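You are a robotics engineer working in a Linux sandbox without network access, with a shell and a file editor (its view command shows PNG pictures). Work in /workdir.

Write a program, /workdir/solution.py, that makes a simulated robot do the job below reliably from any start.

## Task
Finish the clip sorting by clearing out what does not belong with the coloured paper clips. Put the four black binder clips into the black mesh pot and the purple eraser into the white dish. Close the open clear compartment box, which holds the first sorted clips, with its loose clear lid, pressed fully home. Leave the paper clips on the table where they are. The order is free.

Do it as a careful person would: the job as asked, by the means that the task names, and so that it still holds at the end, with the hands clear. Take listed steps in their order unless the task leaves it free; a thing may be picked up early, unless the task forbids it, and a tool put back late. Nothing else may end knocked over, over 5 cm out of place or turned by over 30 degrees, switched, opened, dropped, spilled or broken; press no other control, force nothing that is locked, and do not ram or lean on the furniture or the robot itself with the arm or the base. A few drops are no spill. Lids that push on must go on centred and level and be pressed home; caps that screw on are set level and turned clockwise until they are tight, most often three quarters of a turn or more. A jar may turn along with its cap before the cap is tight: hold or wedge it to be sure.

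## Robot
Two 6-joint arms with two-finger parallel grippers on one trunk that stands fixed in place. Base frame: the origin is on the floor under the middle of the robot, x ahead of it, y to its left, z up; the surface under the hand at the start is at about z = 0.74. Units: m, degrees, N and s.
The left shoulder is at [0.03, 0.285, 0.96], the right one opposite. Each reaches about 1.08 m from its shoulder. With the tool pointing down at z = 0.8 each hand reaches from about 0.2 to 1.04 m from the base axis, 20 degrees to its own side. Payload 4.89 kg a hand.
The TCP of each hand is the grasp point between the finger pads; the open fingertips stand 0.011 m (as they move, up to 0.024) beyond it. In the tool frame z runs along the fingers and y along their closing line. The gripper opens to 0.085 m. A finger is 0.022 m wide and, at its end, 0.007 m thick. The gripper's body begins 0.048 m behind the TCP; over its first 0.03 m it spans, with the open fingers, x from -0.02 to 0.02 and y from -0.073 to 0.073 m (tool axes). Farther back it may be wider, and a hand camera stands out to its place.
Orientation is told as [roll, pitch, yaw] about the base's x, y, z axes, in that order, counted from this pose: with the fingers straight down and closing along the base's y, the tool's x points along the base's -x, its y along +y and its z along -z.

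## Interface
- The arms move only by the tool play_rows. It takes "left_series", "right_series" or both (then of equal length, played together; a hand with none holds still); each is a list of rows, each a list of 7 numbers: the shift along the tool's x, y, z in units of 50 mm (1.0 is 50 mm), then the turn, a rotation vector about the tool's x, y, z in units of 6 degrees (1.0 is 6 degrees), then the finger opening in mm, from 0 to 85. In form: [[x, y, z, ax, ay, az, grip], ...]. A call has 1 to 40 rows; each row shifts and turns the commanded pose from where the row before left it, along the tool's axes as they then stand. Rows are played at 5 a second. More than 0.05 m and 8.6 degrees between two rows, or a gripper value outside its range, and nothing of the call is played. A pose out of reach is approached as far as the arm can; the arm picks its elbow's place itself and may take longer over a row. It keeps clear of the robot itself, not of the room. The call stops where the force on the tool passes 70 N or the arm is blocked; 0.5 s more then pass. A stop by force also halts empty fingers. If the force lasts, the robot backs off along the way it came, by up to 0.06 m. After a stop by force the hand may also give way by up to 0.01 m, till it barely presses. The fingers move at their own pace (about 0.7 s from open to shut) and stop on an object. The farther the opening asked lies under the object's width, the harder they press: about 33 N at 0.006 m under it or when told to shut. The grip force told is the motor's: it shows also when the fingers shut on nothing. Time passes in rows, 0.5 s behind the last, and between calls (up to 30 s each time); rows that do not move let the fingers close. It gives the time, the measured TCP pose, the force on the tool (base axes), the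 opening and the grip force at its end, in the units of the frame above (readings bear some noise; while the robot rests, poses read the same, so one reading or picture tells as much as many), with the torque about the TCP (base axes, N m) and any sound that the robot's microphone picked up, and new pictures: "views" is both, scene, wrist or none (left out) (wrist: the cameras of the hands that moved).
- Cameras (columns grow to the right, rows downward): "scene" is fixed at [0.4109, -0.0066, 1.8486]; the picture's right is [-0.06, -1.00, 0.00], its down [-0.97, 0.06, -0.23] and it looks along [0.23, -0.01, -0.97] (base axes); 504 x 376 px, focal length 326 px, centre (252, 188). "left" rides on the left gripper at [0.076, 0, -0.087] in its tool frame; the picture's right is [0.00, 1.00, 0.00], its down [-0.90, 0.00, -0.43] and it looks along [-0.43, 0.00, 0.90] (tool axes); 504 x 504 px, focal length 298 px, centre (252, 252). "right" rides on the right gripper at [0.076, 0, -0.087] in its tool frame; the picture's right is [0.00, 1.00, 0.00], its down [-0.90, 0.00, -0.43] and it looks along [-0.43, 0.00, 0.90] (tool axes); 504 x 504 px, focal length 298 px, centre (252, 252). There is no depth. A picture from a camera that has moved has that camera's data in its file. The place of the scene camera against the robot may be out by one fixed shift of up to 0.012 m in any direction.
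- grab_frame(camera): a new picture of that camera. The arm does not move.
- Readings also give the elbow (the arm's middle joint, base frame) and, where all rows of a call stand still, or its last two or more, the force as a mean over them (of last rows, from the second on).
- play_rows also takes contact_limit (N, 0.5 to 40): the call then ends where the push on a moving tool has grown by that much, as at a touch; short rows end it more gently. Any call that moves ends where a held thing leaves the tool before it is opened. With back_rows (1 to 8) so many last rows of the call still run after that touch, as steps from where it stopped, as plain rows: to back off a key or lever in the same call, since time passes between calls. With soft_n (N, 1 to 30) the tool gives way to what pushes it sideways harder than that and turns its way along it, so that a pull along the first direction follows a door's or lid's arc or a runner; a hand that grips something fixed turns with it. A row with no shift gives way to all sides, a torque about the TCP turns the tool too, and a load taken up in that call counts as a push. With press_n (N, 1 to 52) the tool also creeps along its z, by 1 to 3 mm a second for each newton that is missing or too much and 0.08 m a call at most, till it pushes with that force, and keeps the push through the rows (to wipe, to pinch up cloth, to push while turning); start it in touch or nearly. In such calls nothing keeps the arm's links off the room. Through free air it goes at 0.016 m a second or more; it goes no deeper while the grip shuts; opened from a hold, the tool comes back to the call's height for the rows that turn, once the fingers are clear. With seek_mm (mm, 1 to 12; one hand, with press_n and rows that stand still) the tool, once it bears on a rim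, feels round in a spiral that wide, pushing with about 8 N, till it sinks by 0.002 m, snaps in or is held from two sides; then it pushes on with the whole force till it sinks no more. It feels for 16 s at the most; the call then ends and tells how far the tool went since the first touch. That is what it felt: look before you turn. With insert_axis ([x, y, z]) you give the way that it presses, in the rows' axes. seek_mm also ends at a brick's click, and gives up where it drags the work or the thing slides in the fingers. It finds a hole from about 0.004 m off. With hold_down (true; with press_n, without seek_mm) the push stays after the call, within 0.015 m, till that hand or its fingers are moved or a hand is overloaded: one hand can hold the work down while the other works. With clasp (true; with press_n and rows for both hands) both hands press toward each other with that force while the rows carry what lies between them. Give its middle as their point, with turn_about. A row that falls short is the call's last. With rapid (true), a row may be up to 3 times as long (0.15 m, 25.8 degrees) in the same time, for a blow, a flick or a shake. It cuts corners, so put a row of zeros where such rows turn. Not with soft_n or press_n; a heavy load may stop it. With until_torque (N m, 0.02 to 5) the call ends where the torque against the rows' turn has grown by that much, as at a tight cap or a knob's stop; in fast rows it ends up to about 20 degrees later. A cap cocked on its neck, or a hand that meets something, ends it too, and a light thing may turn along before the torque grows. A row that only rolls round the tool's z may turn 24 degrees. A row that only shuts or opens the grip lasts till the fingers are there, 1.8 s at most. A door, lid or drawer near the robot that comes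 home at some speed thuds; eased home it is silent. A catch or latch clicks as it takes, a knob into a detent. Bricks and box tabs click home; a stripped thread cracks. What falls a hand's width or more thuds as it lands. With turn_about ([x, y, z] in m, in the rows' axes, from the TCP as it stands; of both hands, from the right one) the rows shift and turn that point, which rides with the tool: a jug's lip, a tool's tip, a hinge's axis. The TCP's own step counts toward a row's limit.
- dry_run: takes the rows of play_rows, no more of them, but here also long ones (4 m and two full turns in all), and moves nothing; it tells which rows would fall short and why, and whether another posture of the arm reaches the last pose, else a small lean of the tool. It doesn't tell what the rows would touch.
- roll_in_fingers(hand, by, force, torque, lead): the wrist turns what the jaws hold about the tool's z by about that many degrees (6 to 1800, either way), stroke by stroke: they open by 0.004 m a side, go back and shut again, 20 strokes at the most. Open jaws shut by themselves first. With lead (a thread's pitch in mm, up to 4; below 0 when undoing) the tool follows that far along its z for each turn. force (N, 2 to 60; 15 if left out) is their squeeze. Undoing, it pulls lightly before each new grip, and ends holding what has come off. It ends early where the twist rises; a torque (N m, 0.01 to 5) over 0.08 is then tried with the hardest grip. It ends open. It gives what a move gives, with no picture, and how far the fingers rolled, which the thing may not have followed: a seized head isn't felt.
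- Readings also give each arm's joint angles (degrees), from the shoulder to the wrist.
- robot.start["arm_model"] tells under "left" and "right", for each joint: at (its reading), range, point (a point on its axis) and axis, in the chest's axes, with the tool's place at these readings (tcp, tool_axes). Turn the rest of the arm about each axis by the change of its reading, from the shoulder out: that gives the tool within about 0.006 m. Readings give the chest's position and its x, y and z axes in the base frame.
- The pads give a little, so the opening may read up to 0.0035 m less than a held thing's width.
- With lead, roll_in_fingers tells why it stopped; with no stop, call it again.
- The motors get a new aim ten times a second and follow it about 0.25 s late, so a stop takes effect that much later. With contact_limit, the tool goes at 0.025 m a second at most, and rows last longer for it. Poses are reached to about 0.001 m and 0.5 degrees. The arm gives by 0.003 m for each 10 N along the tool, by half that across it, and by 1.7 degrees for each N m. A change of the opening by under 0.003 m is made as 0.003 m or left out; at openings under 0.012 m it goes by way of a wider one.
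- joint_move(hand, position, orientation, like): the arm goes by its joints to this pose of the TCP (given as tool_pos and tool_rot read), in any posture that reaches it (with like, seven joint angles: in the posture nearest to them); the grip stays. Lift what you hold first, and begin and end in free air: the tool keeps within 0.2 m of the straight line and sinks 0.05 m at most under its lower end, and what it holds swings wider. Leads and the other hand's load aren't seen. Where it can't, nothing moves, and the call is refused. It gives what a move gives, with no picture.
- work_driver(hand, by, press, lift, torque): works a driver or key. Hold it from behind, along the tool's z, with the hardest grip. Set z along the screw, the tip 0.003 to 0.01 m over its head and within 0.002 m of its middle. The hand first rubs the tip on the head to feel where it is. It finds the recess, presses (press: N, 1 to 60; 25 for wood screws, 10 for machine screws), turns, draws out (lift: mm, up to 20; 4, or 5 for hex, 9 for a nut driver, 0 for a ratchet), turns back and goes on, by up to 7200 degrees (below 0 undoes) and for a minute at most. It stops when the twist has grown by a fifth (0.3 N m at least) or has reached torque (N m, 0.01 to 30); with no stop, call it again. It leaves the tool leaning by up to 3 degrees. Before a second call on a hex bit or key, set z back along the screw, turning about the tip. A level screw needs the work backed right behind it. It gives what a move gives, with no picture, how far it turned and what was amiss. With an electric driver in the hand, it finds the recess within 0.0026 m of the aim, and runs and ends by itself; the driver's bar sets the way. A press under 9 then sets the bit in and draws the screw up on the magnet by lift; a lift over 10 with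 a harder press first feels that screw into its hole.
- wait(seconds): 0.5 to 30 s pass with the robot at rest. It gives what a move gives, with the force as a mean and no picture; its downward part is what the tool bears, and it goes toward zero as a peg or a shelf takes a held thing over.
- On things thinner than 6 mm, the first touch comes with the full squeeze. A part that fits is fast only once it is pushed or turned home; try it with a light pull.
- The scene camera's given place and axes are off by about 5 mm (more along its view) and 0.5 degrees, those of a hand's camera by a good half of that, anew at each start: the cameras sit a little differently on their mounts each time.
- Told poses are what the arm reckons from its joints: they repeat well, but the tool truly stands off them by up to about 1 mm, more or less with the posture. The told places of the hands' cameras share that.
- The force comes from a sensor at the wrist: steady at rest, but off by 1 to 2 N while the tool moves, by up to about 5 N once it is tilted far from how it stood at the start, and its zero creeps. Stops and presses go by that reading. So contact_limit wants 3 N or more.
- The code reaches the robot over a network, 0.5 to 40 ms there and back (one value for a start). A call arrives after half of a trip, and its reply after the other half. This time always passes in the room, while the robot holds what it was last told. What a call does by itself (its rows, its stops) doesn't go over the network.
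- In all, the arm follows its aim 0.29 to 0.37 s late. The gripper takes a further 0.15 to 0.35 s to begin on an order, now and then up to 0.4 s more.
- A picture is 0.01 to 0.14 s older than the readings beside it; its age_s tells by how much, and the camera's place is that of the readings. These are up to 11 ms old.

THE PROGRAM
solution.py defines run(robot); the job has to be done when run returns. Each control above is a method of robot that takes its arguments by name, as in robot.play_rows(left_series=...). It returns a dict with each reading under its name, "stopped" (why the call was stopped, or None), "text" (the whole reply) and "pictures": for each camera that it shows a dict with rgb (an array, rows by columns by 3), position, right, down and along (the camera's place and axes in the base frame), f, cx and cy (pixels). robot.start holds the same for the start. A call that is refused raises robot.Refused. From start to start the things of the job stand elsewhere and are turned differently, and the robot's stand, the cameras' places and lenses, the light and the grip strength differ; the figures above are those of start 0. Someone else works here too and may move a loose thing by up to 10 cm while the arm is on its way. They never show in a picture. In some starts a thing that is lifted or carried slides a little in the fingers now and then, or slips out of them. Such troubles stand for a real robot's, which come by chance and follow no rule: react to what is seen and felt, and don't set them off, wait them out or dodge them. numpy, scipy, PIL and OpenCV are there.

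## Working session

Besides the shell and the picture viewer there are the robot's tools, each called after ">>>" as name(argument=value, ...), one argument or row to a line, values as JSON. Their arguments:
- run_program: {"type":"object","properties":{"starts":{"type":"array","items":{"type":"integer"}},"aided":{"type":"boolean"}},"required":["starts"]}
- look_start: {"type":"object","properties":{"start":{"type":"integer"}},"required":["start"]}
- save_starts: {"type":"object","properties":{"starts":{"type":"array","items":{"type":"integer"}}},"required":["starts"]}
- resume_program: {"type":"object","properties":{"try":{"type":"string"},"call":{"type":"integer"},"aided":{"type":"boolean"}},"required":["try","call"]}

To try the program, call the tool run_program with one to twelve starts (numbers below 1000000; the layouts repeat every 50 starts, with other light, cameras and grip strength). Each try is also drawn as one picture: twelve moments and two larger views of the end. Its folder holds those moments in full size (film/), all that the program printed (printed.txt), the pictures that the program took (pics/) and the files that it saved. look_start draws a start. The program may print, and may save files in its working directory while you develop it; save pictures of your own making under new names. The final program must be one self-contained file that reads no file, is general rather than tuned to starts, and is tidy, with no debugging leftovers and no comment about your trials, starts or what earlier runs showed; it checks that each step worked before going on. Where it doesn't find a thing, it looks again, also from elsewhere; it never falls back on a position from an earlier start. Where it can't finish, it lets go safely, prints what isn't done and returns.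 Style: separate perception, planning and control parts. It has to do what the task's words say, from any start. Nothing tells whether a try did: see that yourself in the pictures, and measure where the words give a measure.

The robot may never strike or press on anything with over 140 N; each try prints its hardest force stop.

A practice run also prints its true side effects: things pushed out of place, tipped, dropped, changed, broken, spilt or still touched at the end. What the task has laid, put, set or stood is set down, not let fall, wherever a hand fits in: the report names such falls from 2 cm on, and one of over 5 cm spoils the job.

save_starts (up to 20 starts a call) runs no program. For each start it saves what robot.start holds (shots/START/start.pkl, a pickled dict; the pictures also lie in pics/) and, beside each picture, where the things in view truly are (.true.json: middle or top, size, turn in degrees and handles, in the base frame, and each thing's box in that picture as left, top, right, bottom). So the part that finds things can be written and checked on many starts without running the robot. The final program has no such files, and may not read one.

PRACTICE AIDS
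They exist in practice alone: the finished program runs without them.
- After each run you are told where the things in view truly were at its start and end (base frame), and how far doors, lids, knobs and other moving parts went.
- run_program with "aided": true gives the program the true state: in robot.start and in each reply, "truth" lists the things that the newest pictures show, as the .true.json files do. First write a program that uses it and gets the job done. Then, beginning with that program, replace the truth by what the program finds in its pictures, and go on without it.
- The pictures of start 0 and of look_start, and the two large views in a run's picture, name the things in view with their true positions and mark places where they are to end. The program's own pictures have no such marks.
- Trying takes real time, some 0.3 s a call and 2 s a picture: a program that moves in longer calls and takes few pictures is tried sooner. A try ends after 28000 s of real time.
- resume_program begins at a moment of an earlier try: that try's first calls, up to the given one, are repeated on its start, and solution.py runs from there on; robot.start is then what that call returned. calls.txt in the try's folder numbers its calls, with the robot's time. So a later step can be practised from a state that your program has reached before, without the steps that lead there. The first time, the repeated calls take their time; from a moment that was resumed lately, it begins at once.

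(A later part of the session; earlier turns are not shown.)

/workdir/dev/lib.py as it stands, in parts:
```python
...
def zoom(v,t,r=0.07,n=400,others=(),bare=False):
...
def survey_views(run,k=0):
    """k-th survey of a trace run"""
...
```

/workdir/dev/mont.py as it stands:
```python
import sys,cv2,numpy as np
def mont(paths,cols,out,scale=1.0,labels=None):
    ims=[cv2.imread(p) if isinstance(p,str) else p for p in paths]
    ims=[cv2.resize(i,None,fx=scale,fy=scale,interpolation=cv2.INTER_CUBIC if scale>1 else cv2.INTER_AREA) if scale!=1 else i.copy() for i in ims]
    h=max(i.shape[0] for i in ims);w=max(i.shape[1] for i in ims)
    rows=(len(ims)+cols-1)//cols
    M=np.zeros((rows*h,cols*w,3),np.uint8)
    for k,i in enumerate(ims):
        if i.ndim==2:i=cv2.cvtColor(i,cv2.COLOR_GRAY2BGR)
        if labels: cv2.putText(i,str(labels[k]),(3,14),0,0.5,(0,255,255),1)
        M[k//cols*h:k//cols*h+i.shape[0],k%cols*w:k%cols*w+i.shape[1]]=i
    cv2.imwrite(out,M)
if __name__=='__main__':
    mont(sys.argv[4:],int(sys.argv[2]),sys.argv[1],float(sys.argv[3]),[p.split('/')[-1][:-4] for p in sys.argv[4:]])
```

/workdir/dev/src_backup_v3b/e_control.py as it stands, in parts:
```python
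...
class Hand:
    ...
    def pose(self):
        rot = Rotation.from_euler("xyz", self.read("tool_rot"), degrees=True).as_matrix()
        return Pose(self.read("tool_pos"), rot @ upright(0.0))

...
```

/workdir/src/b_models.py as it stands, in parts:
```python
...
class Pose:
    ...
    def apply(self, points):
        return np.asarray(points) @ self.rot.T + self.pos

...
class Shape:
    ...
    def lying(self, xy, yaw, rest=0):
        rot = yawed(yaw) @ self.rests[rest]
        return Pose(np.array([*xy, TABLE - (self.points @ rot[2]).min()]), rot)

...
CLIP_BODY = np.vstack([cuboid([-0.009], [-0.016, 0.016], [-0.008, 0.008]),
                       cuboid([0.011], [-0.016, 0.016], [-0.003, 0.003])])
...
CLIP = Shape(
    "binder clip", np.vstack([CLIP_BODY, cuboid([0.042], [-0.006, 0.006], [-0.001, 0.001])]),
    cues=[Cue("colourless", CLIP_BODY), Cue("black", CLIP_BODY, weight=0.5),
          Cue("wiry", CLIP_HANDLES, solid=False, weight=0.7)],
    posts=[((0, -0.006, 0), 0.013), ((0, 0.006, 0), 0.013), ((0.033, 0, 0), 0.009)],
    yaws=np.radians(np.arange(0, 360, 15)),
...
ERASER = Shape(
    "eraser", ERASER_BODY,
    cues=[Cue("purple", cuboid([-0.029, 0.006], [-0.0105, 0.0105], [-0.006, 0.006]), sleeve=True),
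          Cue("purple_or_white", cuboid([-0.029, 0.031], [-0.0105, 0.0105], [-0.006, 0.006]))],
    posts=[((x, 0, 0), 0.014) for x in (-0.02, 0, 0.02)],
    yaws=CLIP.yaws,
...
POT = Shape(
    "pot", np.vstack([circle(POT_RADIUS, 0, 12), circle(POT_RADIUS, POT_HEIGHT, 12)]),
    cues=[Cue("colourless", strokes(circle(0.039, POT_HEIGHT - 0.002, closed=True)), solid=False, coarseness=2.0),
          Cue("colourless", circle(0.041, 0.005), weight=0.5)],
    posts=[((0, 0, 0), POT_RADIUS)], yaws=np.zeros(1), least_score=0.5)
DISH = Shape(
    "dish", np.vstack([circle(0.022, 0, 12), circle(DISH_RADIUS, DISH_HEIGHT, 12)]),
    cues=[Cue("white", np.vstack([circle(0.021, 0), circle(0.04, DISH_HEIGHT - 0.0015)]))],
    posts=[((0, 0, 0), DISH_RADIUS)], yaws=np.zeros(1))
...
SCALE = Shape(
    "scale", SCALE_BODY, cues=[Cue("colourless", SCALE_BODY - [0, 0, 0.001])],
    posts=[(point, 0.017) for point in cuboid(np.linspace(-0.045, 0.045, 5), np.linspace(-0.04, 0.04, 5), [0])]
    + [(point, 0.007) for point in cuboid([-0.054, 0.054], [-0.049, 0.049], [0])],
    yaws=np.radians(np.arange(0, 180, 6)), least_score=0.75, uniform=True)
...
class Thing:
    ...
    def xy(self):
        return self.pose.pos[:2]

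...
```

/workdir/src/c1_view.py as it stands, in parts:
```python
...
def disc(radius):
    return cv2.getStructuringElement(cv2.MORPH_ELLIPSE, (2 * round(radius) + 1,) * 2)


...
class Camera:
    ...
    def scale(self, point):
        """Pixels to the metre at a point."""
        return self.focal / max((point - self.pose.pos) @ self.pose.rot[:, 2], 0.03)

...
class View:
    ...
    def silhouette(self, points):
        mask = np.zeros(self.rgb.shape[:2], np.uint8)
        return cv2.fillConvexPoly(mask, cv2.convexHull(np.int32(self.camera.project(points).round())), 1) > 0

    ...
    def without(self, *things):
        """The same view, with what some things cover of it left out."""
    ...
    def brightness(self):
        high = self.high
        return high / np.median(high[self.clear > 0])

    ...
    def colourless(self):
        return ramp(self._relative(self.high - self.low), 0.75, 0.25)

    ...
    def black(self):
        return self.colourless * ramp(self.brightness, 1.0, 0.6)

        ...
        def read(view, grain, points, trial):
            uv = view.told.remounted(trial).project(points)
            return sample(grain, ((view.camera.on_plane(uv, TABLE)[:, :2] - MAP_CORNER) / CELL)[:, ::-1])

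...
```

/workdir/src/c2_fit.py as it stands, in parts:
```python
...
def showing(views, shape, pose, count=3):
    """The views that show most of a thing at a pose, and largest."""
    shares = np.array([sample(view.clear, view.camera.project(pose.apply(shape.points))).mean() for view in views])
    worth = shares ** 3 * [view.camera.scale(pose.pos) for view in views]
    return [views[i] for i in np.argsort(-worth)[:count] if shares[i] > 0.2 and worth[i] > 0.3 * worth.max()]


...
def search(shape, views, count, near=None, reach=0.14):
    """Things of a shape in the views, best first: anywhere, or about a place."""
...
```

```bash
cd /workdir; cat runs/063_start414/printed.txt | tail -30; grep -n -i -E "survey|setback|clip" runs/063_start414/log.txt | cut -c1-220 | head -120
```

```text
Looking again, since dropped.
Looking again, since dropped.
Looking again, since the fingers missed the binder clip.
Looking again, since the fingers missed the binder clip.
Looking again, since dropped.
Looking again, since a finger met something beside the binder clip.
Looking again, since the fingers missed the binder clip.
Looking again, since a finger met something beside the binder clip.
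Looking again, since a finger met something beside the binder clip.
Looking again, since a finger met something beside the binder clip.
Not done: binder clips not known to be in the pot: 2.
48:search binder clip [([0.75, 0.25], 0.94), ([0.83, -0.1], 0.93), ([0.57, 0.09], 0.93), ([0.68, 0.02], 0.91), ([1.28, 0.05], 0.72)] 11.7s
49:search binder clip [] 1.2s
56:    binder clip 0.94 [0.7458, 0.247, 0.7469] [5.6, 8.0, 0.0] 
57:    binder clip 0.93 [0.8255, -0.1025, 0.7469] [88.1, 8.0, 0.0] 
58:    binder clip 0.93 [0.5696, 0.0912, 0.7469] [-88.1, 8.0, 0.0] 
59:    binder clip 0.91 [0.6841, 0.0201, 0.7469] [7.9, 8.0, -0.0] 
61:plan_pick binder clip 0.91 [0.6841, 0.0201, 0.7469] [7.9, 8.0, -0.0] -> side 1.0 w0.032 c0.0/0.0 axis[ 0.  0. -1.] relay None slide None 0.2s
68:      truth binder clip [0.699, 0.022, 0.748] -81.0 0
69:      truth binder clip [0.571, 0.076, 0.748] -178.0 0
70:find_again binder clip 0.95 [0.6826, 0.0192, 0.7469] [8.9, 8.0, 0.0] moved [-1.5 -0.9  0. ] 0.1s
77:      truth binder clip [0.7, 0.022, 0.793] -81.0 0
78:      truth binder clip [0.571, 0.076, 0.748] -178.0 0
79:find_in_hand binder clip 0.99 [0.6835, 0.0184, 0.7921] [9.2, 7.1, -0.0] slid [-0.2 -0.8 -0.5] [-0.  -0.9  0.2] 0.2s
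85:DROP binder clip [0.002 0.057] 0.038
88:SETBACK dropped
134:search binder clip [([0.75, -0.14], 0.94), ([0.75, 0.25], 0.93), ([0.57, 0.09], 0.92), ([0.82, -0.1], 0.9), ([1.28, 0.05], 0.71)] 12.3s
135:search binder clip [] 1.5s
142:    binder clip 0.94 [0.7481, -0.1354, 0.7469] [-18.9, 8.0, 0.0] 
143:    binder clip 0.93 [0.7467, 0.2469, 0.7469] [6.0, 8.0, -0.0] 
144:    binder clip 0.92 [0.5706, 0.0919, 0.7469] [-88.2, 8.0, 0.0] 
145:    binder clip 0.90 [0.8244, -0.1031, 0.7469] [89.7, 8.0, 0.0] 
147:plan_pick binder clip 0.94 [0.7481, -0.1354, 0.7469] [-18.9, 8.0, 0.0] -> side 1.0 w0.032 c0.1/0.1 axis[ 0.08 -0.03 -1.  ] relay None slide None 0.2s
153:      truth binder clip [0.825, -0.087, 0.748] 0.0 0
155:      truth binder clip [0.761, -0.14, 0.742] 71.0 166
156:find_again binder clip 0.95 [0.7459, -0.1353, 0.7469] [-19.0, 8.0, 0.0] moved [-2.2  0.1  0. ] 0.1s
163:      truth binder clip [0.825, -0.087, 0.748] 0.0 0
165:      truth binder clip [0.761, -0.141, 0.788] 71.0 166
166:find_in_hand binder clip 0.99 [0.7453, -0.136, 0.7937] [-19.2, 6.8, 0.0] slid [ 0.4 -0.2 -1.3] [ 0.  -1.2  0.2] 0.1s
171:      truth binder clip [0.551, -0.172, 0.86] 60.0 161
172:find_in_hand binder clip 0.63 [0.5379, -0.1646, 0.8677] [-29.6, 11.9, 0.5] slid [-0.3  0.1 -0.4] [ 0.   0.1 -0.1] 0.1s
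179:      truth binder clip [0.549, -0.171, 0.811] 60.0 161
187:search binder clip [] 0.7s
188:plan_pick binder clip 0.92 [0.5706, 0.0919, 0.7469] [-88.2, 8.0, 0.0] -> side 1.0 w0.032 c0.0/0.0 axis[ 0.  0. -1.] relay None slide None 0.2s
193:      truth binder clip [0.571, 0.076, 0.748] -178.0 0
194:find_again binder clip 0.89 [0.5692, 0.0912, 0.7469] [-87.8, 8.0, 0.0] moved [-1.3 -0.7  0. ] 0.1s
201:      truth binder clip [0.572, 0.076, 0.792] -178.0 0
202:find_in_hand binder clip 0.90 [0.5702, 0.0911, 0.7907] [-88.0, 7.1, 0.0] slid [-0.1  0.2 -0.5] [ 0.  -0.9  0.3] 0.1s
208:DROP binder clip [-0.037 -0.012] 0.057
211:      truth binder clip [0.549, -0.172, 0.746] 59.0 166
212:      truth binder clip [0.676, -0.251, 0.768] -111.0 5
213:SETBACK dropped
259:search binder clip [([0.82, -0.1], 0.93), ([0.75, 0.25], 0.92), ([1.28, 0.05], 0.71), ([0.86, 0.15], 0.64)] 12.6s
260:search binder clip [] 3.8s
267:    binder clip 0.93 [0.8244, -0.103, 0.7469] [88.7, 8.0, 0.0] 
268:    binder clip 0.92 [0.7461, 0.2471, 0.7469] [5.9, 8.0, -0.0] 
269:    binder clip 0.64 [0.8628, 0.1494, 0.7469] [-54.4, 8.0, -0.0] 
271:plan_pick binder clip 0.93 [0.8244, -0.103, 0.7469] [88.7, 8.0, 0.0] -> side -1.0 w0.032 c0.0/0.0 axis[ 0.  0. -1.] relay None slide None 0.2s
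275:      truth binder clip [0.825, -0.087, 0.748] 0.0 0
276:      truth binder clip [0.676, -0.251, 0.768] -111.0 5
278:find_again binder clip 0.93 [0.8257, -0.1036, 0.7469] [89.7, 8.0, 0.0] moved [ 1.3 -0.7  0. ] 0.1s
284:      truth binder clip [0.828, -0.087, 0.792] 0.0 0
285:      truth binder clip [0.676, -0.251, 0.768] -111.0 5
287:find_in_hand binder clip 0.95 [0.8277, -0.1035, 0.7904] [89.5, 7.3, -0.0] slid [ 0.1 -0.7 -0.2] [-0.  -0.7  0.1] 0.1s
291:      truth binder clip [0.548, -0.165, 0.864] 0.0 0
293:      truth binder clip [0.549, -0.172, 0.746] 59.0 166
294:      truth binder clip [0.676, -0.251, 0.768] -111.0 5
295:find_in_hand binder clip 0.74 [0.548, -0.1819, 0.8636] [89.9, 7.5, 0.3] slid [ 0.3 -0.1 -0.3] [0.  0.2 0.2] 0.1s
301:      truth binder clip [0.545, -0.166, 0.821] 0.0 0
303:      truth binder clip [0.549, -0.172, 0.746] 59.0 166
304:      truth binder clip [0.676, -0.251, 0.768] -111.0 5
310:      truth binder clip [0.554, -0.175, 0.759] -6.0 10
312:      truth binder clip [0.549, -0.174, 0.746] 63.0 166
313:      truth binder clip [0.676, -0.251, 0.768] -111.0 5
314:search binder clip [] 0.7s
315:plan_pick binder clip 0.64 [0.8628, 0.1494, 0.7469] [-54.4, 8.0, -0.0] -> side 1.0 w0.032 c0.0/0.0 axis[ 0.  0. -1.] relay None slide None 0.1s
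322:search binder clip [] 0.9s
327:search binder clip [] 1.3s
328:find_again binder clip 0.54 [0.8634, 0.1502, 0.7469] [-53.7, 8.0, -0.0] moved [0.6 0.9 0. ] 1.4s
332:SETBACK the fingers missed the binder clip
379:search binder clip [([0.75, 0.25], 0.96), ([1.28, 0.05], 0.72), ([0.87, 0.15], 0.62)] 13.2s
380:search binder clip [([0.66, -0.25], 0.61)] 2.1s
387:    binder clip 0.96 [0.7454, 0.2471, 0.7469] [5.7, 8.0, 0.0] 
388:    binder clip 0.62 [0.8657, 0.1505, 0.7469] [-38.0, 8.0, 0.0] 
390:plan_pick binder clip 0.62 [0.8657, 0.1505, 0.7469] [-38.0, 8.0, 0.0] -> side 1.0 w0.032 c0.0/0.0 axis[ 0.  0. -1.] relay None slide None 0.1s
397:search binder clip [] 1.0s
402:search binder clip [([0.88, 0.1], 0.61)] 1.4s
403:find_again binder clip 0.59 [0.8677, 0.1522, 0.7469] [-41.4, 8.0, 0.0] moved [1.9 1.7 0. ] 1.5s
408:SETBACK the fingers missed the binder clip
455:search binder clip [([0.75, 0.25], 0.93), ([1.28, 0.05], 0.72)] 11.6s
456:search binder clip [] 2.3s
463:    binder clip 0.93 [0.7467, 0.2467, 0.7469] [5.9, 8.0, 0.0] 
465:plan_pick binder clip 0.93 [0.7467, 0.2467, 0.7469] [5.9, 8.0, 0.0] -> side 1.0 w0.032 c0.3/0.3 axis[ 0.26  0.03 -0.97] relay None slide None 0.2s
471:      truth binder clip [0.762, 0.248, 0.748] -84.0 0
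473:find_again binder clip 0.98 [0.7457, 0.2458, 0.7469] [5.9, 8.0, 0.0] moved [-1.  -0.9  0. ] 0.1s
479:      truth binder clip [0.762, 0.248, 0.793] -84.0 0
481:find_in_hand binder clip 0.91 [0.7457, 0.2457, 0.7918] [5.9, 7.1, 0.0] slid [-0.3 -0.3 -0.8] [-0. -1.  0.] 0.1s
487:DROP binder clip [-0.033 -0.012] 0.039
489:      truth binder clip [0.554, -0.175, 0.759] -6.0 10
491:      truth binder clip [0.549, -0.174, 0.746] 63.0 166
492:      truth binder clip [0.692, -0.239, 0.772] -179.0 4
493:      truth binder clip [0.676, -0.251, 0.768] -110.0 5
494:SETBACK dropped
540:search binder clip [([1.28, 0.05], 0.72), ([0.86, 0.15], 0.63), ([0.88, 0.1], 0.62)] 13.2s
541:search binder clip [([0.69, -0.22], 0.74)] 3.7s
548:    binder clip 0.74 [0.6931, -0.2235, 0.7679] [-89.7, 8.0, 0.0] 
549:    binder clip 0.63 [0.8647, 0.1513, 0.7469] [-35.0, 8.0, -0.0] 
551:plan_pick binder clip 0.74 [0.6931, -0.2235, 0.7679] [-89.7, 8.0, 0.0] -> side -1.0 w0.032 c0.0/0.0 axis[ 0.  0. -1.] relay None slide None 0.2s
559:      truth binder clip [0.692, -0.239, 0.772] -179.0 4
560:      truth binder clip [0.676, -0.251, 0.768] -110.0 5
566:      truth binder clip [0.692, -0.239, 0.772] -179.0 4
567:      truth binder clip [0.676, -0.251, 0.768] -110.0 5
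568:search binder clip [([0.66, -0.25], 0.64)] 1.9s
569:find_again binder clip 0.60 [0.6929, -0.223, 0.7679] [-88.9, 8.0, 0.0] moved [-0.3  0.5  0. ] 1.9s
573:SETBACK a finger met something beside the binder clip
621:search binder clip [([1.28, 0.05], 0.72), ([0.87, 0.15], 0.63)] 13.3s
622:search binder clip [([0.69, -0.22], 0.68)] 2.3s
629:    binder clip 0.63 [0.8655, 0.1521, 0.7469] [-36.0, 8.0, 0.0] 
631:plan_pick binder clip 0.63 [0.8655, 0.1521, 0.7469] [-36.0, 8.0, 0.0] -> side 1.0 w0.032 c0.0/0.0 axis[ 0.  0. -1.] relay None slide None 0.1s
638:search binder clip [] 1.8s
639:find_again binder clip 0.52 [0.865, 0.1549, 0.7469] [-34.2, 8.0, 0.0] moved [-0.5  2.8  0. ] 1.9s
644:SETBACK the fingers missed the binder clip
690:search binder clip [([1.28, 0.05], 0.72)] 11.3s
691:search binder clip [([0.69, -0.22], 0.6)] 3.6s
717:      truth binder clip [0.692, -0.239, 0.772] -179.0 4
718:      truth binder clip [0.675, -0.251, 0.768] -110.0 5
731:      truth binder clip [0.692, -0.239, 0.772] -179.0 4
732:      truth binder clip [0.675, -0.251, 0.768] -110.0 5
777:search binder clip [([1.28, 0.05], 0.71), ([0.88, 0.1], 0.64), ([0.87, 0.15], 0.63)] 12.1s
778:search binder clip [([0.69, -0.22], 0.75)] 3.6s
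784:    binder clip 0.75 [0.6932, -0.2233, 0.7679] [-89.3, 8.0, 0.0] 
```

```bash
cd /workdir; ls runs/063_start414 runs/063_start414/pics | head -40; cat dev/t56.py dev/t57.py; grep -n -E "find_again binder|SETBACK|plan_pick" runs/063_start418/log.txt | cut -c1-200
```

```text
runs/063_start414:
calls.txt
film
film.png
log.txt
map.pkl
map1.pkl
map10.pkl
map11.pkl
map12.pkl
map13.pkl
map14.pkl
map2.pkl
map3.pkl
map4.pkl
map5.pkl
map6.pkl
map7.pkl
map8.pkl
map9.pkl
pics
printed.txt
solution.py

runs/063_start414/pics:
000_left.json
000_left.png
000_right.json
000_right.png
000_scene.json
000_scene.png
006_left.json
006_left.png
008_left.json
008_left.png
011_left.json
011_left.png
013_left.json
013_left.png
015_left.json
from lib import *
run=sys.argv[1];s=int(run.split('start')[1]);V=survey_views(run,1)
sc=search(SCALE,V,4)[0];print(sc.xy,sc.score)
S=showing(V,SCALE,sc.pose,4)
d='/workdir/runs/'+run
ims=[zoom(v,sc,0.1,400,bare=True) for v in S]
def z(v,a):
    u=copy(v);u.rgb=np.dstack([u8(a)]*3);return zoom(u,sc,0.1,400,bare=True)
dk=[z(v,ramp(v.brightness,0.5,0.25)) for v in S]
wi=[z(v,v.wiry) for v in S]
cv2.imwrite('../view/sc.png',np.vstack([np.hstack(x) for x in (ims,dk,wi)]))
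from lib import *
def T(f): return (f.pose.pos.round(4).tolist(),Rotation.from_matrix(f.pose.rot).as_euler('ZYX',degrees=True).round().tolist(),round(float(f.score),2))
for a in sys.argv[1:]:
    run,k=a.split(':');V=survey_views(run,int(k));sc=search(SCALE,V,4)[0];t=time.time()
    CLIP.least_score=ERASER.least_score=0.45
    print(a,[T(f) for f in search_atop(CLIP,V,sc)],'E',[T(f) for f in search_atop(ERASER,V,sc)],'%.1fs'%(time.time()-t),flush=True)
61:plan_pick binder clip 0.92 [0.7088, -0.0388, 0.7469] [-178.6, 8.0, 0.0] -> side 1.0 w0.032 c0.0/0.0 axis[ 0.  0. -1.] relay None slide None 0.2s
71:find_again binder clip 0.89 [0.7077, -0.038, 0.7469] [-178.7, 8.0, 0.0] moved [-1.1  0.7  0. ] 0.1s
88:SETBACK dropped
147:plan_pick binder clip 0.86 [0.6146, -0.2316, 0.7469] [-54.4, 8.0, 0.0] -> side 1.0 w0.032 c0.0/0.0 axis[ 0.  0. -1.] relay None slide None 0.2s
163:find_again binder clip 0.93 [0.6137, -0.2291, 0.7469] [-54.1, 8.0, 0.0] moved [-0.9  2.5  0. ] 0.1s
167:SETBACK the fingers missed the binder clip
226:plan_pick binder clip 0.84 [0.575, -0.1679, 0.7469] [-54.9, 8.0, 0.0] -> side 1.0 w0.032 c0.0/0.0 axis[ 0.  0. -1.] relay None slide None 0.2s
244:find_again binder clip 0.83 [0.5755, -0.1681, 0.7469] [-53.4, 8.0, 0.0] moved [ 0.6 -0.2  0. ] 0.1s
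275:plan_pick binder clip 0.88 [0.6877, 0.0338, 0.7469] [157.0, 8.0, 0.0] -> side 1.0 w0.032 c0.0/0.0 axis[ 0.  0. -1.] relay None slide None 0.2s
282:find_again binder clip 0.87 [0.6886, 0.0337, 0.7469] [156.9, 8.0, 0.0] moved [ 0.9 -0.2  0. ] 0.1s
301:SETBACK dropped
360:plan_pick binder clip 0.87 [0.841, -0.11, 0.7469] [-164.8, 8.0, 0.0] -> side -1.0 w0.032 c0.0/0.0 axis[ 0.  0. -1.] relay None slide None 0.1s
366:find_again binder clip 0.81 [0.8402, -0.1092, 0.7469] [-164.5, 8.0, 0.0] moved [-0.9  0.8  0. ] 0.1s
400:plan_pick binder clip 0.60 [0.8633, 0.1001, 0.7469] [-55.9, 8.0, -0.0] -> side 1.0 w0.032 c0.0/0.0 axis[ 0.  0. -1.] relay None slide None 0.1s
414:find_again binder clip 0.54 [0.8649, 0.101, 0.7469] [-55.2, 8.0, 0.0] moved [1.6 0.9 0. ] 1.5s
419:SETBACK the fingers missed the binder clip
476:plan_pick binder clip 0.80 [0.7844, 0.259, 0.7469] [36.9, 8.0, 0.0] -> side -1.0 w0.032 c0.7/0.7 axis[ 0.34  0.25 -0.91] relay None slide None 0.1s
482:find_again binder clip 0.89 [0.7848, 0.2593, 0.7469] [36.1, 8.0, 0.0] moved [0.4 0.3 0. ] 0.1s
504:SETBACK dropped
562:plan_pick binder clip 0.62 [0.8636, 0.102, 0.7469] [-67.9, 8.0, 0.0] -> side 1.0 w0.032 c0.0/0.0 axis[ 0.  0. -1.] relay None slide None 0.1s
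570:find_again binder clip 0.64 [0.864, 0.103, 0.7469] [-62.1, 8.0, 0.0] moved [0.4 1.  0. ] 1.8s
575:SETBACK the fingers missed the binder clip
631:plan_pick binder clip 0.64 [0.8634, 0.1017, 0.7469] [-63.1, 8.0, -0.0] -> side 1.0 w0.032 c0.0/0.0 axis[ 0.  0. -1.] relay None slide None 0.1s
639:find_again binder clip 0.65 [0.8656, 0.1043, 0.7469] [-59.3, 8.0, 0.0] moved [2.2 2.6 0. ] 1.9s
643:SETBACK the fingers missed the binder clip
698:plan_pick eraser 0.98 [0.6701, 0.115, 0.746] [-84.1, 0.0, 0.0] -> side -1.0 w0.022 c0.4/0.7 axis[-0.04  0.34 -0.94] relay None slide None 0.7s
781:plan_pick binder clip 0.60 [0.8661, 0.1039, 0.7469] [-67.1, 8.0, 0.0] -> side 1.0 w0.032 c0.0/0.0 axis[ 0.  0. -1.] relay None slide None 0.1s
788:find_again binder clip 0.62 [0.8676, 0.1069, 0.7469] [-64.2, 8.0, -0.0] moved [1.6 3.1 0. ] 1.6s
792:SETBACK the fingers missed the binder clip
```

```bash
cd /workdir/dev; cat > t59.py <<'E'
from lib import *
# zoom survey views at a place: run:k:x:y
rows=[]
for a in sys.argv[1:]:
    run,k,x,y=a.split(':');V=survey_views(run,int(k));t=Thing(CLIP,CLIP.lying((float(x),float(y)),0))
    S=showing(V,CLIP,t.pose,4)
    r=[zoom(v,t,0.07,320,bare=True) for v in S];r+=[r[0]*0]*(4-len(r))
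    rows.append(np.hstack(r))
cv2.imwrite('../view/z.png',np.vstack(rows))
E
python3 t59.py 063_start414:2:0.86:0.15 063_start418:3:0.863:0.1 063_start414:4:0.69:-0.24 063_start416:3:0.647:-0.352
```

```text
(no output)
```

View /workdir/view/z.png

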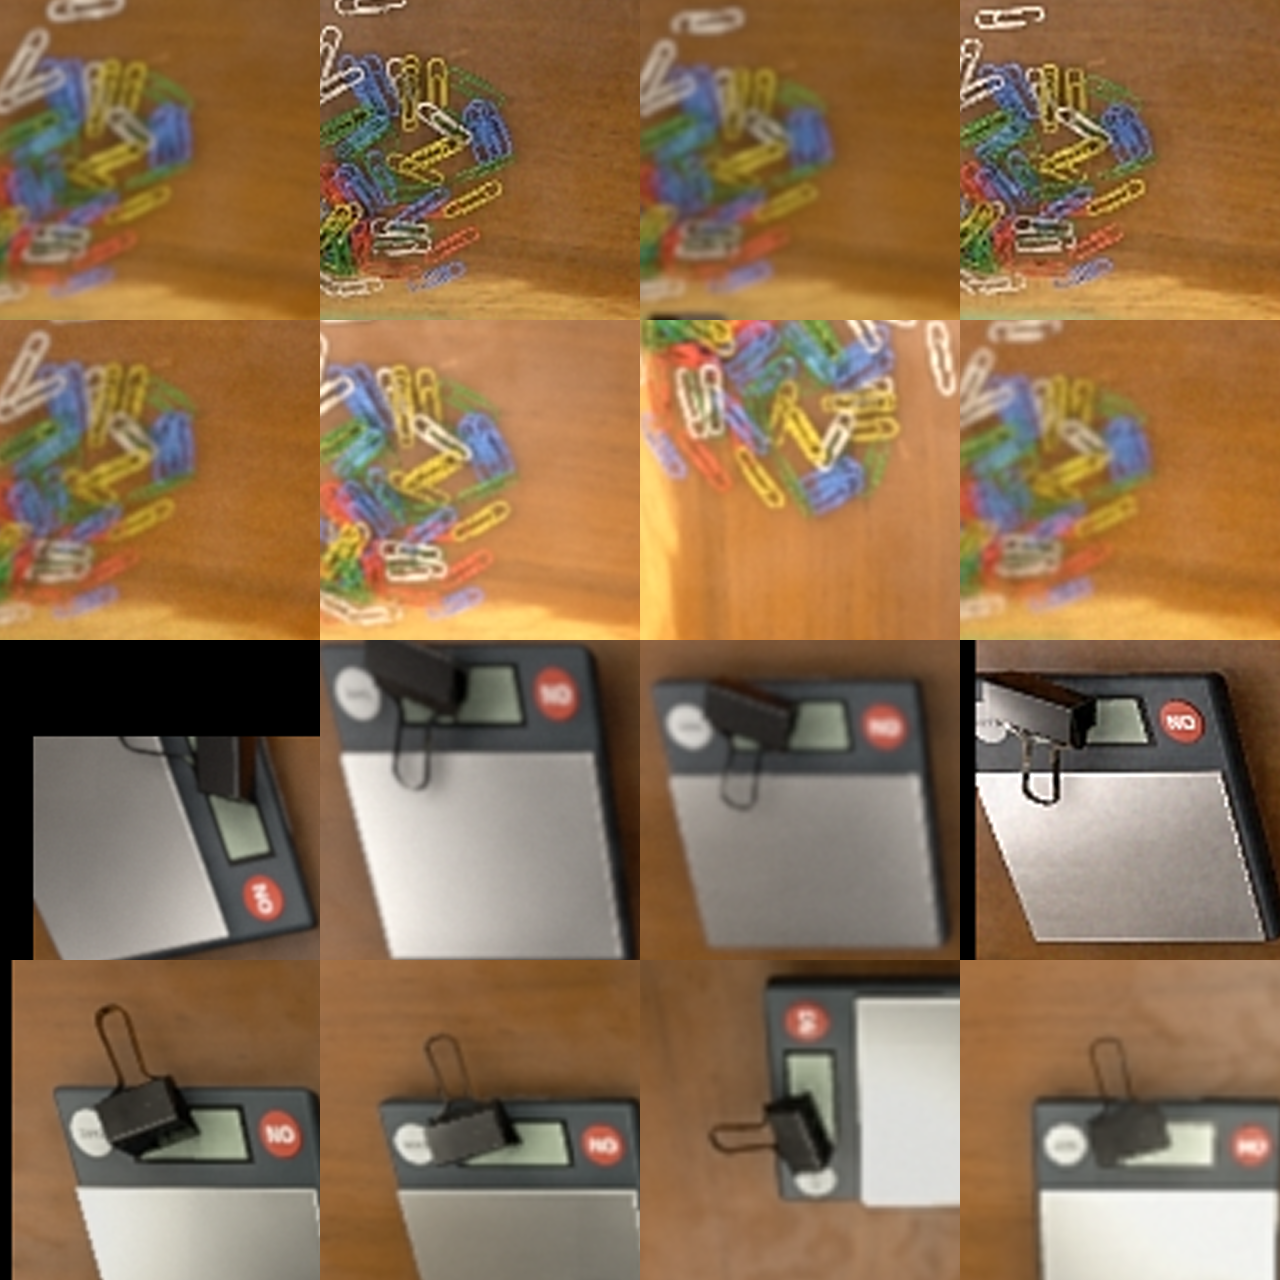

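```bash
cd /workdir; python3 - <<'E'
import glob,re,collections
import numpy as np
rows=[]
for f in sorted(glob.glob('runs/*/log.txt')):
    n=int(f.split('/')[1][:3])
    if n<40: continue
    L=open(f).read().split('\n')
    for i,l in enumerate(L):
        m=re.match(r'plan_pick binder clip ([\d.]+) (\[.*?\]) (\[.*?\])',l)
        if not m: continue
        fa=None;res='?'
        for k in L[i+1:]:
            if k.startswith('plan_pick'): res='replan';break
            if k.startswith('find_again binder'): fa=float(k.split()[3])
            if k.startswith('find_in_hand binder'): res='ok';break
            if k.startswith('SETBACK'): res=k[8:40];break
        rows.append((f.split('/')[1],float(m[1]),fa,res,m[2],m[3]))
print(len(rows),collections.Counter(r[3] for r in rows))
for r in rows:
    if r[1]<0.78 or (r[2] or 1)<0.78: print(r)
E
```

```text
205 Counter({'ok': 168, 'replan': 18, 'the fingers missed the binder cl': 11, 'a finger met something beside th': 8})
('057_start305', 0.95, 0.63, 'replan', '[0.7771, 0.1666, 0.7469]', '[-58.0, 8.0, -0.0]')
('059_start400', 0.91, 0.67, 'ok', '[0.8089, 0.2762, 0.7469]', '[-87.6, 8.0, 0.0]')
('060_start416', 0.95, 0.71, 'ok', '[0.7964, 0.1835, 0.7469]', '[-66.8, 8.0, -0.0]')
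('060_start416', 0.71, 0.7, 'a finger met something beside th', '[0.6333, -0.3581, 0.749]', '[-63.6, -90.0, 0.0]')
('060_start416', 0.7, 0.67, 'a finger met something beside th', '[0.6329, -0.3583, 0.749]', '[-65.2, -90.0, 0.0]')
('060_start416', 0.71, 0.76, 'a finger met something beside th', '[0.6335, -0.3581, 0.749]', '[-63.3, -90.0, 0.0]')
('060_start416', 0.72, 0.76, 'a finger met something beside th', '[0.6335, -0.3581, 0.749]', '[116.7, -90.0, 0.0]')
('062_start416', 0.62, 0.88, 'replan', '[0.635, -0.3581, 0.7469]', '[-58.6, 8.0, 0.0]')
('062_start416', 0.62, 0.85, 'ok', '[0.6328, -0.357, 0.749]', '[-59.2, -90.0, 0.0]')
('063_start410', 0.67, 0.7, 'replan', '[0.7195, -0.2094, 0.756]', '[-88.8, 0.0, 90.0]')
('063_start410', 0.67, 0.59, 'ok', '[0.7217, -0.2042, 0.756]', '[-78.4, -0.0, 90.0]')
('063_start410', 0.91, 0.73, 'replan', '[0.6767, -0.2509, 0.7469]', '[-94.1, 8.0, -0.0]')
('063_start410', 0.88, 0.77, 'ok', '[0.8574, -0.2789, 0.749]', '[81.6, -90.0, 0.0]')
('063_start412', 0.77, 0.59, 'ok', '[0.6549, -0.3121, 0.7679]', '[-80.8, 8.0, 0.0]')
('063_start414', 0.64, 0.54, 'the fingers missed the binder cl', '[0.8628, 0.1494, 0.7469]', '[-54.4, 8.0, -0.0]')
('063_start414', 0.62, 0.59, 'the fingers missed the binder cl', '[0.8657, 0.1505, 0.7469]', '[-38.0, 8.0, 0.0]')
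('063_start414', 0.74, 0.6, 'a finger met something beside th', '[0.6931, -0.2235, 0.7679]', '[-89.7, 8.0, 0.0]')
('063_start414', 0.63, 0.52, 'the fingers missed the binder cl', '[0.8655, 0.1521, 0.7469]', '[-36.0, 8.0, 0.0]')
('063_start414', 0.75, 0.61, 'a finger met something beside th', '[0.6932, -0.2233, 0.7679]', '[-89.3, 8.0, 0.0]')
('063_start414', 0.74, 0.58, 'a finger met something beside th', '[0.6931, -0.2237, 0.7679]', '[-87.0, 8.0, -0.0]')
('063_start414', 0.76, 0.58, 'a finger met something beside th', '[0.6931, -0.2235, 0.7679]', '[-88.8, 8.0, -0.0]')
('063_start416', 0.94, 0.71, 'ok', '[0.7967, 0.1831, 0.7469]', '[-67.0, 8.0, 0.0]')
('063_start418', 0.6, 0.54, 'the fingers missed the binder cl', '[0.8633, 0.1001, 0.7469]', '[-55.9, 8.0, -0.0]')
('063_start418', 0.62, 0.64, 'the fingers missed the binder cl', '[0.8636, 0.102, 0.7469]', '[-67.9, 8.0, 0.0]')
('063_start418', 0.64, 0.65, 'the fingers missed the binder cl', '[0.8634, 0.1017, 0.7469]', '[-63.1, 8.0, -0.0]')
('063_start418', 0.6, 0.62, 'the fingers missed the binder cl', '[0.8661, 0.1039, 0.7469]', '[-67.1, 8.0, 0.0]')
```

```bash
cd /workdir/dev; cat > t60.py <<'E'
from lib import *
import json
def feats(t,V):
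    out=[]
    for v in showing(V,CLIP,t.pose,6):
        o=np.uint8(v.silhouette(t.pose.apply(CLIP_BODY)));sc=v.camera.scale(t.pose.pos)
        m=v.clear*cv2.erode(o,disc(0.0015*sc))>0
        if m.sum()<10: continue
        out.append([v.black[m].mean(),v.colourless[m].mean(),np.median(v.brightness[m]),((v.high-v.low)[m]).mean()/np.median((v.high-v.low)[v.clear>0])])
    return np.array(out)
CLIP.least_score=0.5
for a in sys.argv[1:]:
    run,k=a.split(':');V=survey_views(run,int(k))
    op=[x for sh in (POT,DISH,ERASER,SCALE) for x in search(sh,V,4)[:1]]
    V=[v.without(*op) for v in V]
    for t in search(CLIP,V,14):
        f=feats(t,V)
        print(a,t.xy.round(2),'%.2f'%t.score,'black',np.sort(f[:,0]).round(2),'cl %.2f'%np.median(f[:,1]),'br %.2f'%np.median(f[:,2]),flush=True)
E
(python3 t60.py 063_start414:0 063_start414:2 063_start418:0 063_start418:3 063_start410:1 062_start416:0 060_start416:3 060_start411:0 060_start412:0 > /tmp/a.txt 2>&1 &) ; python3 t60.py 060_start413:0 060_start415:0 060_start417:0 060_start419:0 059_start400:0 059_start401:0 059_start403:0 059_start406:0 > /tmp/b.txt 2>&1; sleep 30; cat /tmp/a.txt /tmp/b.txt
```

```text
063_start414:0 [0.75 0.25] 0.94 black [0.85 0.91 0.93 0.95 0.97 0.98] cl 0.96 br 0.32
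063_start414:0 [ 0.83 -0.1 ] 0.93 black [0.17 0.39 0.42 0.9  0.97 0.97] cl 0.96 br 0.61
063_start414:0 [0.57 0.09] 0.93 black [0.55 0.68 0.92 0.96 0.97 0.99] cl 0.96 br 0.38
063_start414:0 [0.68 0.02] 0.91 black [0.24 0.44 0.48 0.92 0.95 0.96] cl 0.97 br 0.59
063_start414:0 [1.28 0.05] 0.72 black [0.79 0.83 0.89 0.96 0.99] cl 0.90 br 0.19
063_start414:0 [1.28 0.13] 0.55 black [0.49 0.81 0.93] cl 0.81 br 0.25
063_start414:0 [0.92 0.4 ] 0.51 black [0.41 0.47 0.48 0.54 0.57] cl 0.64 br 0.54
063_start414:2 [ 0.82 -0.1 ] 0.93 black [0.31 0.39 0.57 0.6  0.98 0.99] cl 0.97 br 0.70
063_start414:2 [0.75 0.25] 0.92 black [0.88 0.89 0.93 0.94 0.95 0.98] cl 0.94 br 0.31
063_start414:2 [1.28 0.05] 0.71 black [0.84 0.87 0.89 0.97] cl 0.89 br 0.20
063_start414:2 [0.86 0.15] 0.64 black [0.21 0.22 0.29 0.3  0.35 0.42] cl 0.63 br 0.83
063_start414:2 [0.88 0.1 ] 0.59 black [0.38 0.42 0.48 0.53 0.54 0.56] cl 0.79 br 0.75
063_start418:0 [ 0.71 -0.04] 0.92 black [0.69 0.87 0.89 0.91 0.94 0.94] cl 0.94 br 0.49
063_start418:0 [0.69 0.03] 0.91 black [0.89 0.91 0.91 0.93 0.95 0.96] cl 0.93 br 0.37
063_start418:0 [ 0.84 -0.11] 0.87 black [0.02 0.24 0.54 0.57 0.97 0.97] cl 0.96 br 0.75
063_start418:0 [0.78 0.26] 0.82 black [0.64 0.87 0.89 0.9  0.9  0.93] cl 0.90 br 0.37
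063_start418:0 [1.28 0.  ] 0.70 black [0.59 0.88 0.89 0.92] cl 0.89 br 0.23
063_start418:0 [1.28 0.22] 0.60 black [0.87 0.88 0.93] cl 0.88 br 0.09
063_start418:0 [0.92 0.35] 0.54 black [0.33 0.39 0.47 0.49 0.51] cl 0.68 br 0.72
063_start418:0 [ 0.99 -0.37] 0.53 black [0.81 0.84 0.98 1.  ] cl 0.92 br 0.33
063_start418:3 [ 0.84 -0.11] 0.87 black [0.01 0.28 0.56 0.57 0.96 0.97] cl 0.96 br 0.76
063_start418:3 [0.78 0.26] 0.82 black [0.64 0.87 0.88 0.9  0.91 0.95] cl 0.90 br 0.37
063_start418:3 [1.28 0.  ] 0.70 black [0.63 0.87 0.91 0.91] cl 0.89 br 0.20
063_start418:3 [0.88 0.05] 0.63 black [0.45 0.46 0.49 0.54 0.54 0.6 ] cl 0.83 br 0.76
063_start418:3 [0.86 0.1 ] 0.60 black [0.2  0.22 0.25 0.26 0.26 0.35] cl 0.66 br 0.88
063_start418:3 [1.28 0.23] 0.59 black [0.9  0.92 0.96] cl 0.92 br 0.07
063_start418:3 [ 0.99 -0.37] 0.52 black [0.81 0.85 0.99 1.  ] cl 0.93 br 0.32
063_start418:3 [0.92 0.36] 0.50 black [0.43 0.49 0.53 0.54 0.59] cl 0.72 br 0.62
063_start410:1 [ 0.89 -0.06] 0.94 black [0.23 0.47 0.73 0.88 0.89 0.93] cl 0.96 br 0.46
063_start410:1 [0.71 0.03] 0.90 black [0.28 0.7  0.95 0.95 0.96 0.96] cl 0.96 br 0.32
063_start410:1 [0.86 0.23] 0.89 black [0.88 0.96 0.96 0.96 0.96 0.98] cl 0.96 br 0.31
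063_start410:1 [ 0.72 -0.21] 0.67 black [0.66 0.8  0.8  0.84 0.84 0.99] cl 0.84 br 0.28
063_start410:1 [0.93 0.05] 0.64 black [0.54 0.54 0.54 0.56 0.58 0.62] cl 0.83 br 0.73
063_start410:1 [0.91 0.1 ] 0.62 black [0.26 0.26 0.28 0.29 0.31 0.32] cl 0.64 br 0.85
063_start410:1 [0.9  0.05] 0.56 black [0.26 0.28 0.28 0.3  0.35 0.41] cl 0.68 br 0.86
062_start416:0 [ 1.28 -0.05] 0.70 black [0.81 0.87 0.94 0.94] cl 0.91 br 0.19
062_start416:0 [ 0.64 -0.36] 0.62 black [0.64 0.84 0.88] cl 0.85 br 0.27
062_start416:0 [0.86 0.05] 0.57 black [0.12 0.16 0.17 0.18 0.23 0.24] cl 0.55 br 0.90
062_start416:0 [0.88 0.  ] 0.56 black [0.29 0.35 0.43 0.46 0.47 0.47] cl 0.73 br 0.77
062_start416:0 [1.28 0.15] 0.54 black [0.73 0.78] cl 0.76 br 0.12
062_start416:0 [1.28 0.19] 0.53 black [0.97 0.97] cl 0.97 br 0.04
060_start416:3 [ 1.28 -0.05] 0.72 black [0.79 0.89 0.89 0.96] cl 0.90 br 0.19
060_start416:3 [1.28 0.15] 0.64 black [0.87 0.92 0.96] cl 0.92 br 0.05
060_start416:3 [ 0.63 -0.36] 0.64 black [0.6  0.86 0.91] cl 0.87 br 0.26
060_start416:3 [1.28 0.2 ] 0.59 black [0.8  0.87 0.87] cl 0.87 br 0.05
060_start416:3 [0.86 0.05] 0.56 black [0.11 0.12 0.14 0.23 0.24 0.28] cl 0.57 br 0.91
060_start416:3 [0.88 0.  ] 0.54 black [0.36 0.37 0.4  0.41 0.43 0.49] cl 0.68 br 0.79
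060_start411:0 [ 0.76 -0.08] 0.96 black [0.24 0.72 0.92 0.93 0.96 0.98] cl 0.95 br 0.46
060_start411:0 [0.57 0.02] 0.95 black [0.25 0.93 0.95 0.95 0.97 0.98] cl 0.97 br 0.30
060_start411:0 [ 0.88 -0.09] 0.95 black [0.88 0.91 0.92 0.93 0.96 0.98] cl 0.92 br 0.37
060_start411:0 [0.85 0.19] 0.94 black [0.91 0.94 0.94 0.96 0.97 0.98] cl 0.95 br 0.33
060_start411:0 [0.93 0.05] 0.64 black [0.47 0.5  0.53 0.56 0.56 0.58] cl 0.82 br 0.74
060_start411:0 [0.91 0.1 ] 0.62 black [0.16 0.26 0.26 0.27 0.34 0.38] cl 0.63 br 0.85
060_start412:0 [ 0.43 -0.03] 0.92 black [0.3  0.66 0.92 0.97 0.97 0.98] cl 0.97 br 0.36
060_start412:0 [ 0.66 -0.05] 0.89 black [0.18 0.75 0.82 0.9  0.93 0.95] cl 0.97 br 0.49
060_start412:0 [ 0.75 -0.11] 0.89 black [0.33 0.53 0.83 0.92 0.96 0.97] cl 0.97 br 0.43
060_start412:0 [0.68 0.18] 0.88 black [0.91 0.92 0.93 0.94 0.95 0.95] cl 0.94 br 0.37
060_start412:0 [ 1.18 -0.05] 0.70 black [0.73 0.75 0.89 0.91 0.96 0.96] cl 0.91 br 0.15
060_start412:0 [0.81 0.3 ] 0.54 black [0.28 0.36 0.36 0.37 0.4  0.5 ] cl 0.74 br 0.76
060_start413:0 [ 0.87 -0.09] 0.94 black [0.79 0.84 0.93 0.94 0.95 0.98] cl 0.97 br 0.43
060_start413:0 [0.83 0.21] 0.94 black [0.88 0.95 0.96 0.97 0.97 0.98] cl 0.97 br 0.33
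060_start413:0 [0.6  0.03] 0.94 black [0.23 0.94 0.96 0.98 0.98 0.98] cl 0.99 br 0.27
060_start413:0 [0.79 0.01] 0.94 black [0.11 0.17 0.73 0.93 0.94 0.98] cl 0.99 br 0.53
060_start413:0 [0.93 0.05] 0.53 black [0.36 0.36 0.37 0.39 0.47 0.53] cl 0.68 br 0.80
060_start413:0 [0.94 0.01] 0.51 black [0.08 0.08 0.09 0.1  0.12 0.13] cl 0.59 br 1.01
060_start413:0 [0.96 0.35] 0.51 black [0.35 0.42 0.46 0.47 0.51] cl 0.74 br 0.60
060_start415:0 [ 0.89 -0.09] 0.95 black [0.88 0.9  0.91 0.92 0.93 0.93] cl 0.92 br 0.36
060_start415:0 [0.7  0.01] 0.93 black [0.23 0.24 0.9  0.91 0.93 0.96] cl 0.96 br 0.40
060_start415:0 [0.82 0.25] 0.89 black [0.67 0.71 0.87 0.92 0.95 0.96] cl 0.97 br 0.40
060_start415:0 [ 0.76 -0.05] 0.89 black [0.05 0.48 0.85 0.85 0.92 0.96] cl 0.87 br 0.42
060_start415:0 [0.91 0.1 ] 0.63 black [0.22 0.25 0.25 0.28 0.28 0.31] cl 0.63 br 0.85
060_start415:0 [0.93 0.05] 0.60 black [0.38 0.49 0.51 0.52 0.54 0.55] cl 0.81 br 0.75
060_start415:0 [ 1.04 -0.37] 0.51 black [0.74 0.86 0.94 0.98 1.  ] cl 0.95 br 0.31
060_start417:0 [ 0.65 -0.08] 0.95 black [0.2  0.67 0.89 0.91 0.93 0.95] cl 0.95 br 0.44
060_start417:0 [ 0.79 -0.1 ] 0.95 black [0.35 0.62 0.79 0.92 0.92 0.97] cl 0.95 br 0.43
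060_start417:0 [0.73 0.17] 0.92 black [0.46 0.58 0.87 0.9  0.92 0.95] cl 0.97 br 0.44
060_start417:0 [0.48 0.01] 0.89 black [0.64 0.83 0.87 0.9  0.93 0.97] cl 0.92 br 0.33
060_start417:0 [1.23 0.  ] 0.72 black [0.8  0.8  0.94 0.94 0.95 0.95] cl 0.95 br 0.15
060_start417:0 [0.81 0.1 ] 0.58 black [0.16 0.17 0.2  0.2  0.22 0.27] cl 0.56 br 0.90
060_start417:0 [0.83 0.05] 0.56 black [0.36 0.37 0.38 0.42 0.45 0.5 ] cl 0.69 br 0.79
060_start419:0 [ 0.92 -0.09] 0.93 black [0.81 0.82 0.85 0.93 0.93 0.97] cl 0.94 br 0.43
060_start419:0 [0.73 0.02] 0.92 black [0.42 0.78 0.83 0.94 0.96 0.98] cl 0.97 br 0.42
060_start419:0 [ 0.87 -0.05] 0.90 black [0.49 0.69 0.74 0.8  0.89 0.95] cl 0.94 br 0.56
060_start419:0 [0.91 0.22] 0.88 black [0.89 0.9  0.92 0.94 0.94 0.96] cl 0.93 br 0.36
060_start419:0 [0.98 0.05] 0.66 black [0.39 0.39 0.66 0.66 0.67 0.74] cl 0.85 br 0.69
060_start419:0 [0.96 0.1 ] 0.64 black [0.   0.17 0.3  0.35 0.36 0.36] cl 0.66 br 0.83
060_start419:0 [1.02 0.36] 0.52 black [0.5  0.68 0.68 0.71 0.79] cl 0.76 br 0.40
059_start400:0 [ 0.83 -0.1 ] 0.93 black [0.78 0.92 0.94 0.95 0.95 0.96] cl 0.95 br 0.43
059_start400:0 [0.66 0.04] 0.92 black [0.45 0.64 0.93 0.93 0.96 0.98] cl 0.99 br 0.43
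059_start400:0 [0.81 0.28] 0.90 black [0.95 0.95 0.96 0.98 0.98 0.99] cl 0.97 br 0.38
059_start400:0 [0.76 0.  ] 0.90 black [0.14 0.4  0.57 0.86 0.9  0.94] cl 0.95 br 0.56
059_start400:0 [0.97 0.35] 0.51 black [0.38 0.38 0.38 0.45] cl 0.68 br 0.73
059_start401:0 [0.78 0.23] 0.95 black [0.9  0.91 0.96 0.97 0.97 0.98] cl 0.96 br 0.37
059_start401:0 [ 0.88 -0.09] 0.94 black [0.88 0.89 0.9  0.92 0.92 0.97] cl 0.93 br 0.39
059_start401:0 [ 0.74 -0.04] 0.93 black [0.29 0.67 0.91 0.95 0.95 0.95] cl 0.96 br 0.45
059_start401:0 [0.68 0.  ] 0.93 black [0.9  0.94 0.94 0.97 0.97 0.99] cl 0.96 br 0.38
059_start401:0 [0.91 0.1 ] 0.59 black [0.14 0.15 0.18 0.24 0.24 0.27] cl 0.58 br 0.90
059_start401:0 [0.93 0.05] 0.57 black [0.32 0.41 0.43 0.44 0.47 0.48] cl 0.72 br 0.78
059_start401:0 [0.97 0.35] 0.53 black [0.26 0.36 0.36 0.38 0.49] cl 0.62 br 0.72
059_start403:0 [ 0.89 -0.12] 0.96 black [0.85 0.92 0.92 0.96 0.98 0.99] cl 0.97 br 0.37
059_start403:0 [0.68 0.04] 0.92 black [0.26 0.83 0.92 0.94 0.94 0.96] cl 0.95 br 0.28
059_start403:0 [ 0.81 -0.01] 0.91 black [0.27 0.29 0.31 0.89 0.91 0.93] cl 0.98 br 0.76
059_start403:0 [0.86 0.24] 0.91 black [0.93 0.94 0.96 0.97 0.97 0.98] cl 0.97 br 0.29
059_start403:0 [0.97 0.35] 0.50 black [0.31 0.41 0.42 0.5 ] cl 0.65 br 0.65
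059_start406:0 [0.67 0.16] 0.94 black [0.07 0.46 0.95 0.97 0.97 0.97] cl 0.97 br 0.38
059_start406:0 [ 0.57 -0.03] 0.93 black [0.62 0.84 0.93 0.93 0.94 0.97] cl 0.95 br 0.32
059_start406:0 [ 0.74 -0.15] 0.93 black [0.57 0.87 0.91 0.95 0.97 0.97] cl 0.98 br 0.43
059_start406:0 [ 0.64 -0.07] 0.93 black [0.24 0.28 0.73 0.91 0.94 0.98] cl 0.98 br 0.53
059_start406:0 [ 1.18 -0.05] 0.71 black [0.9  0.91 0.93 0.94 0.96 0.98] cl 0.94 br 0.13
059_start406:0 [0.81 0.3 ] 0.58 black [0.38 0.38 0.43 0.45 0.47 0.48] cl 0.84 br 0.68
```

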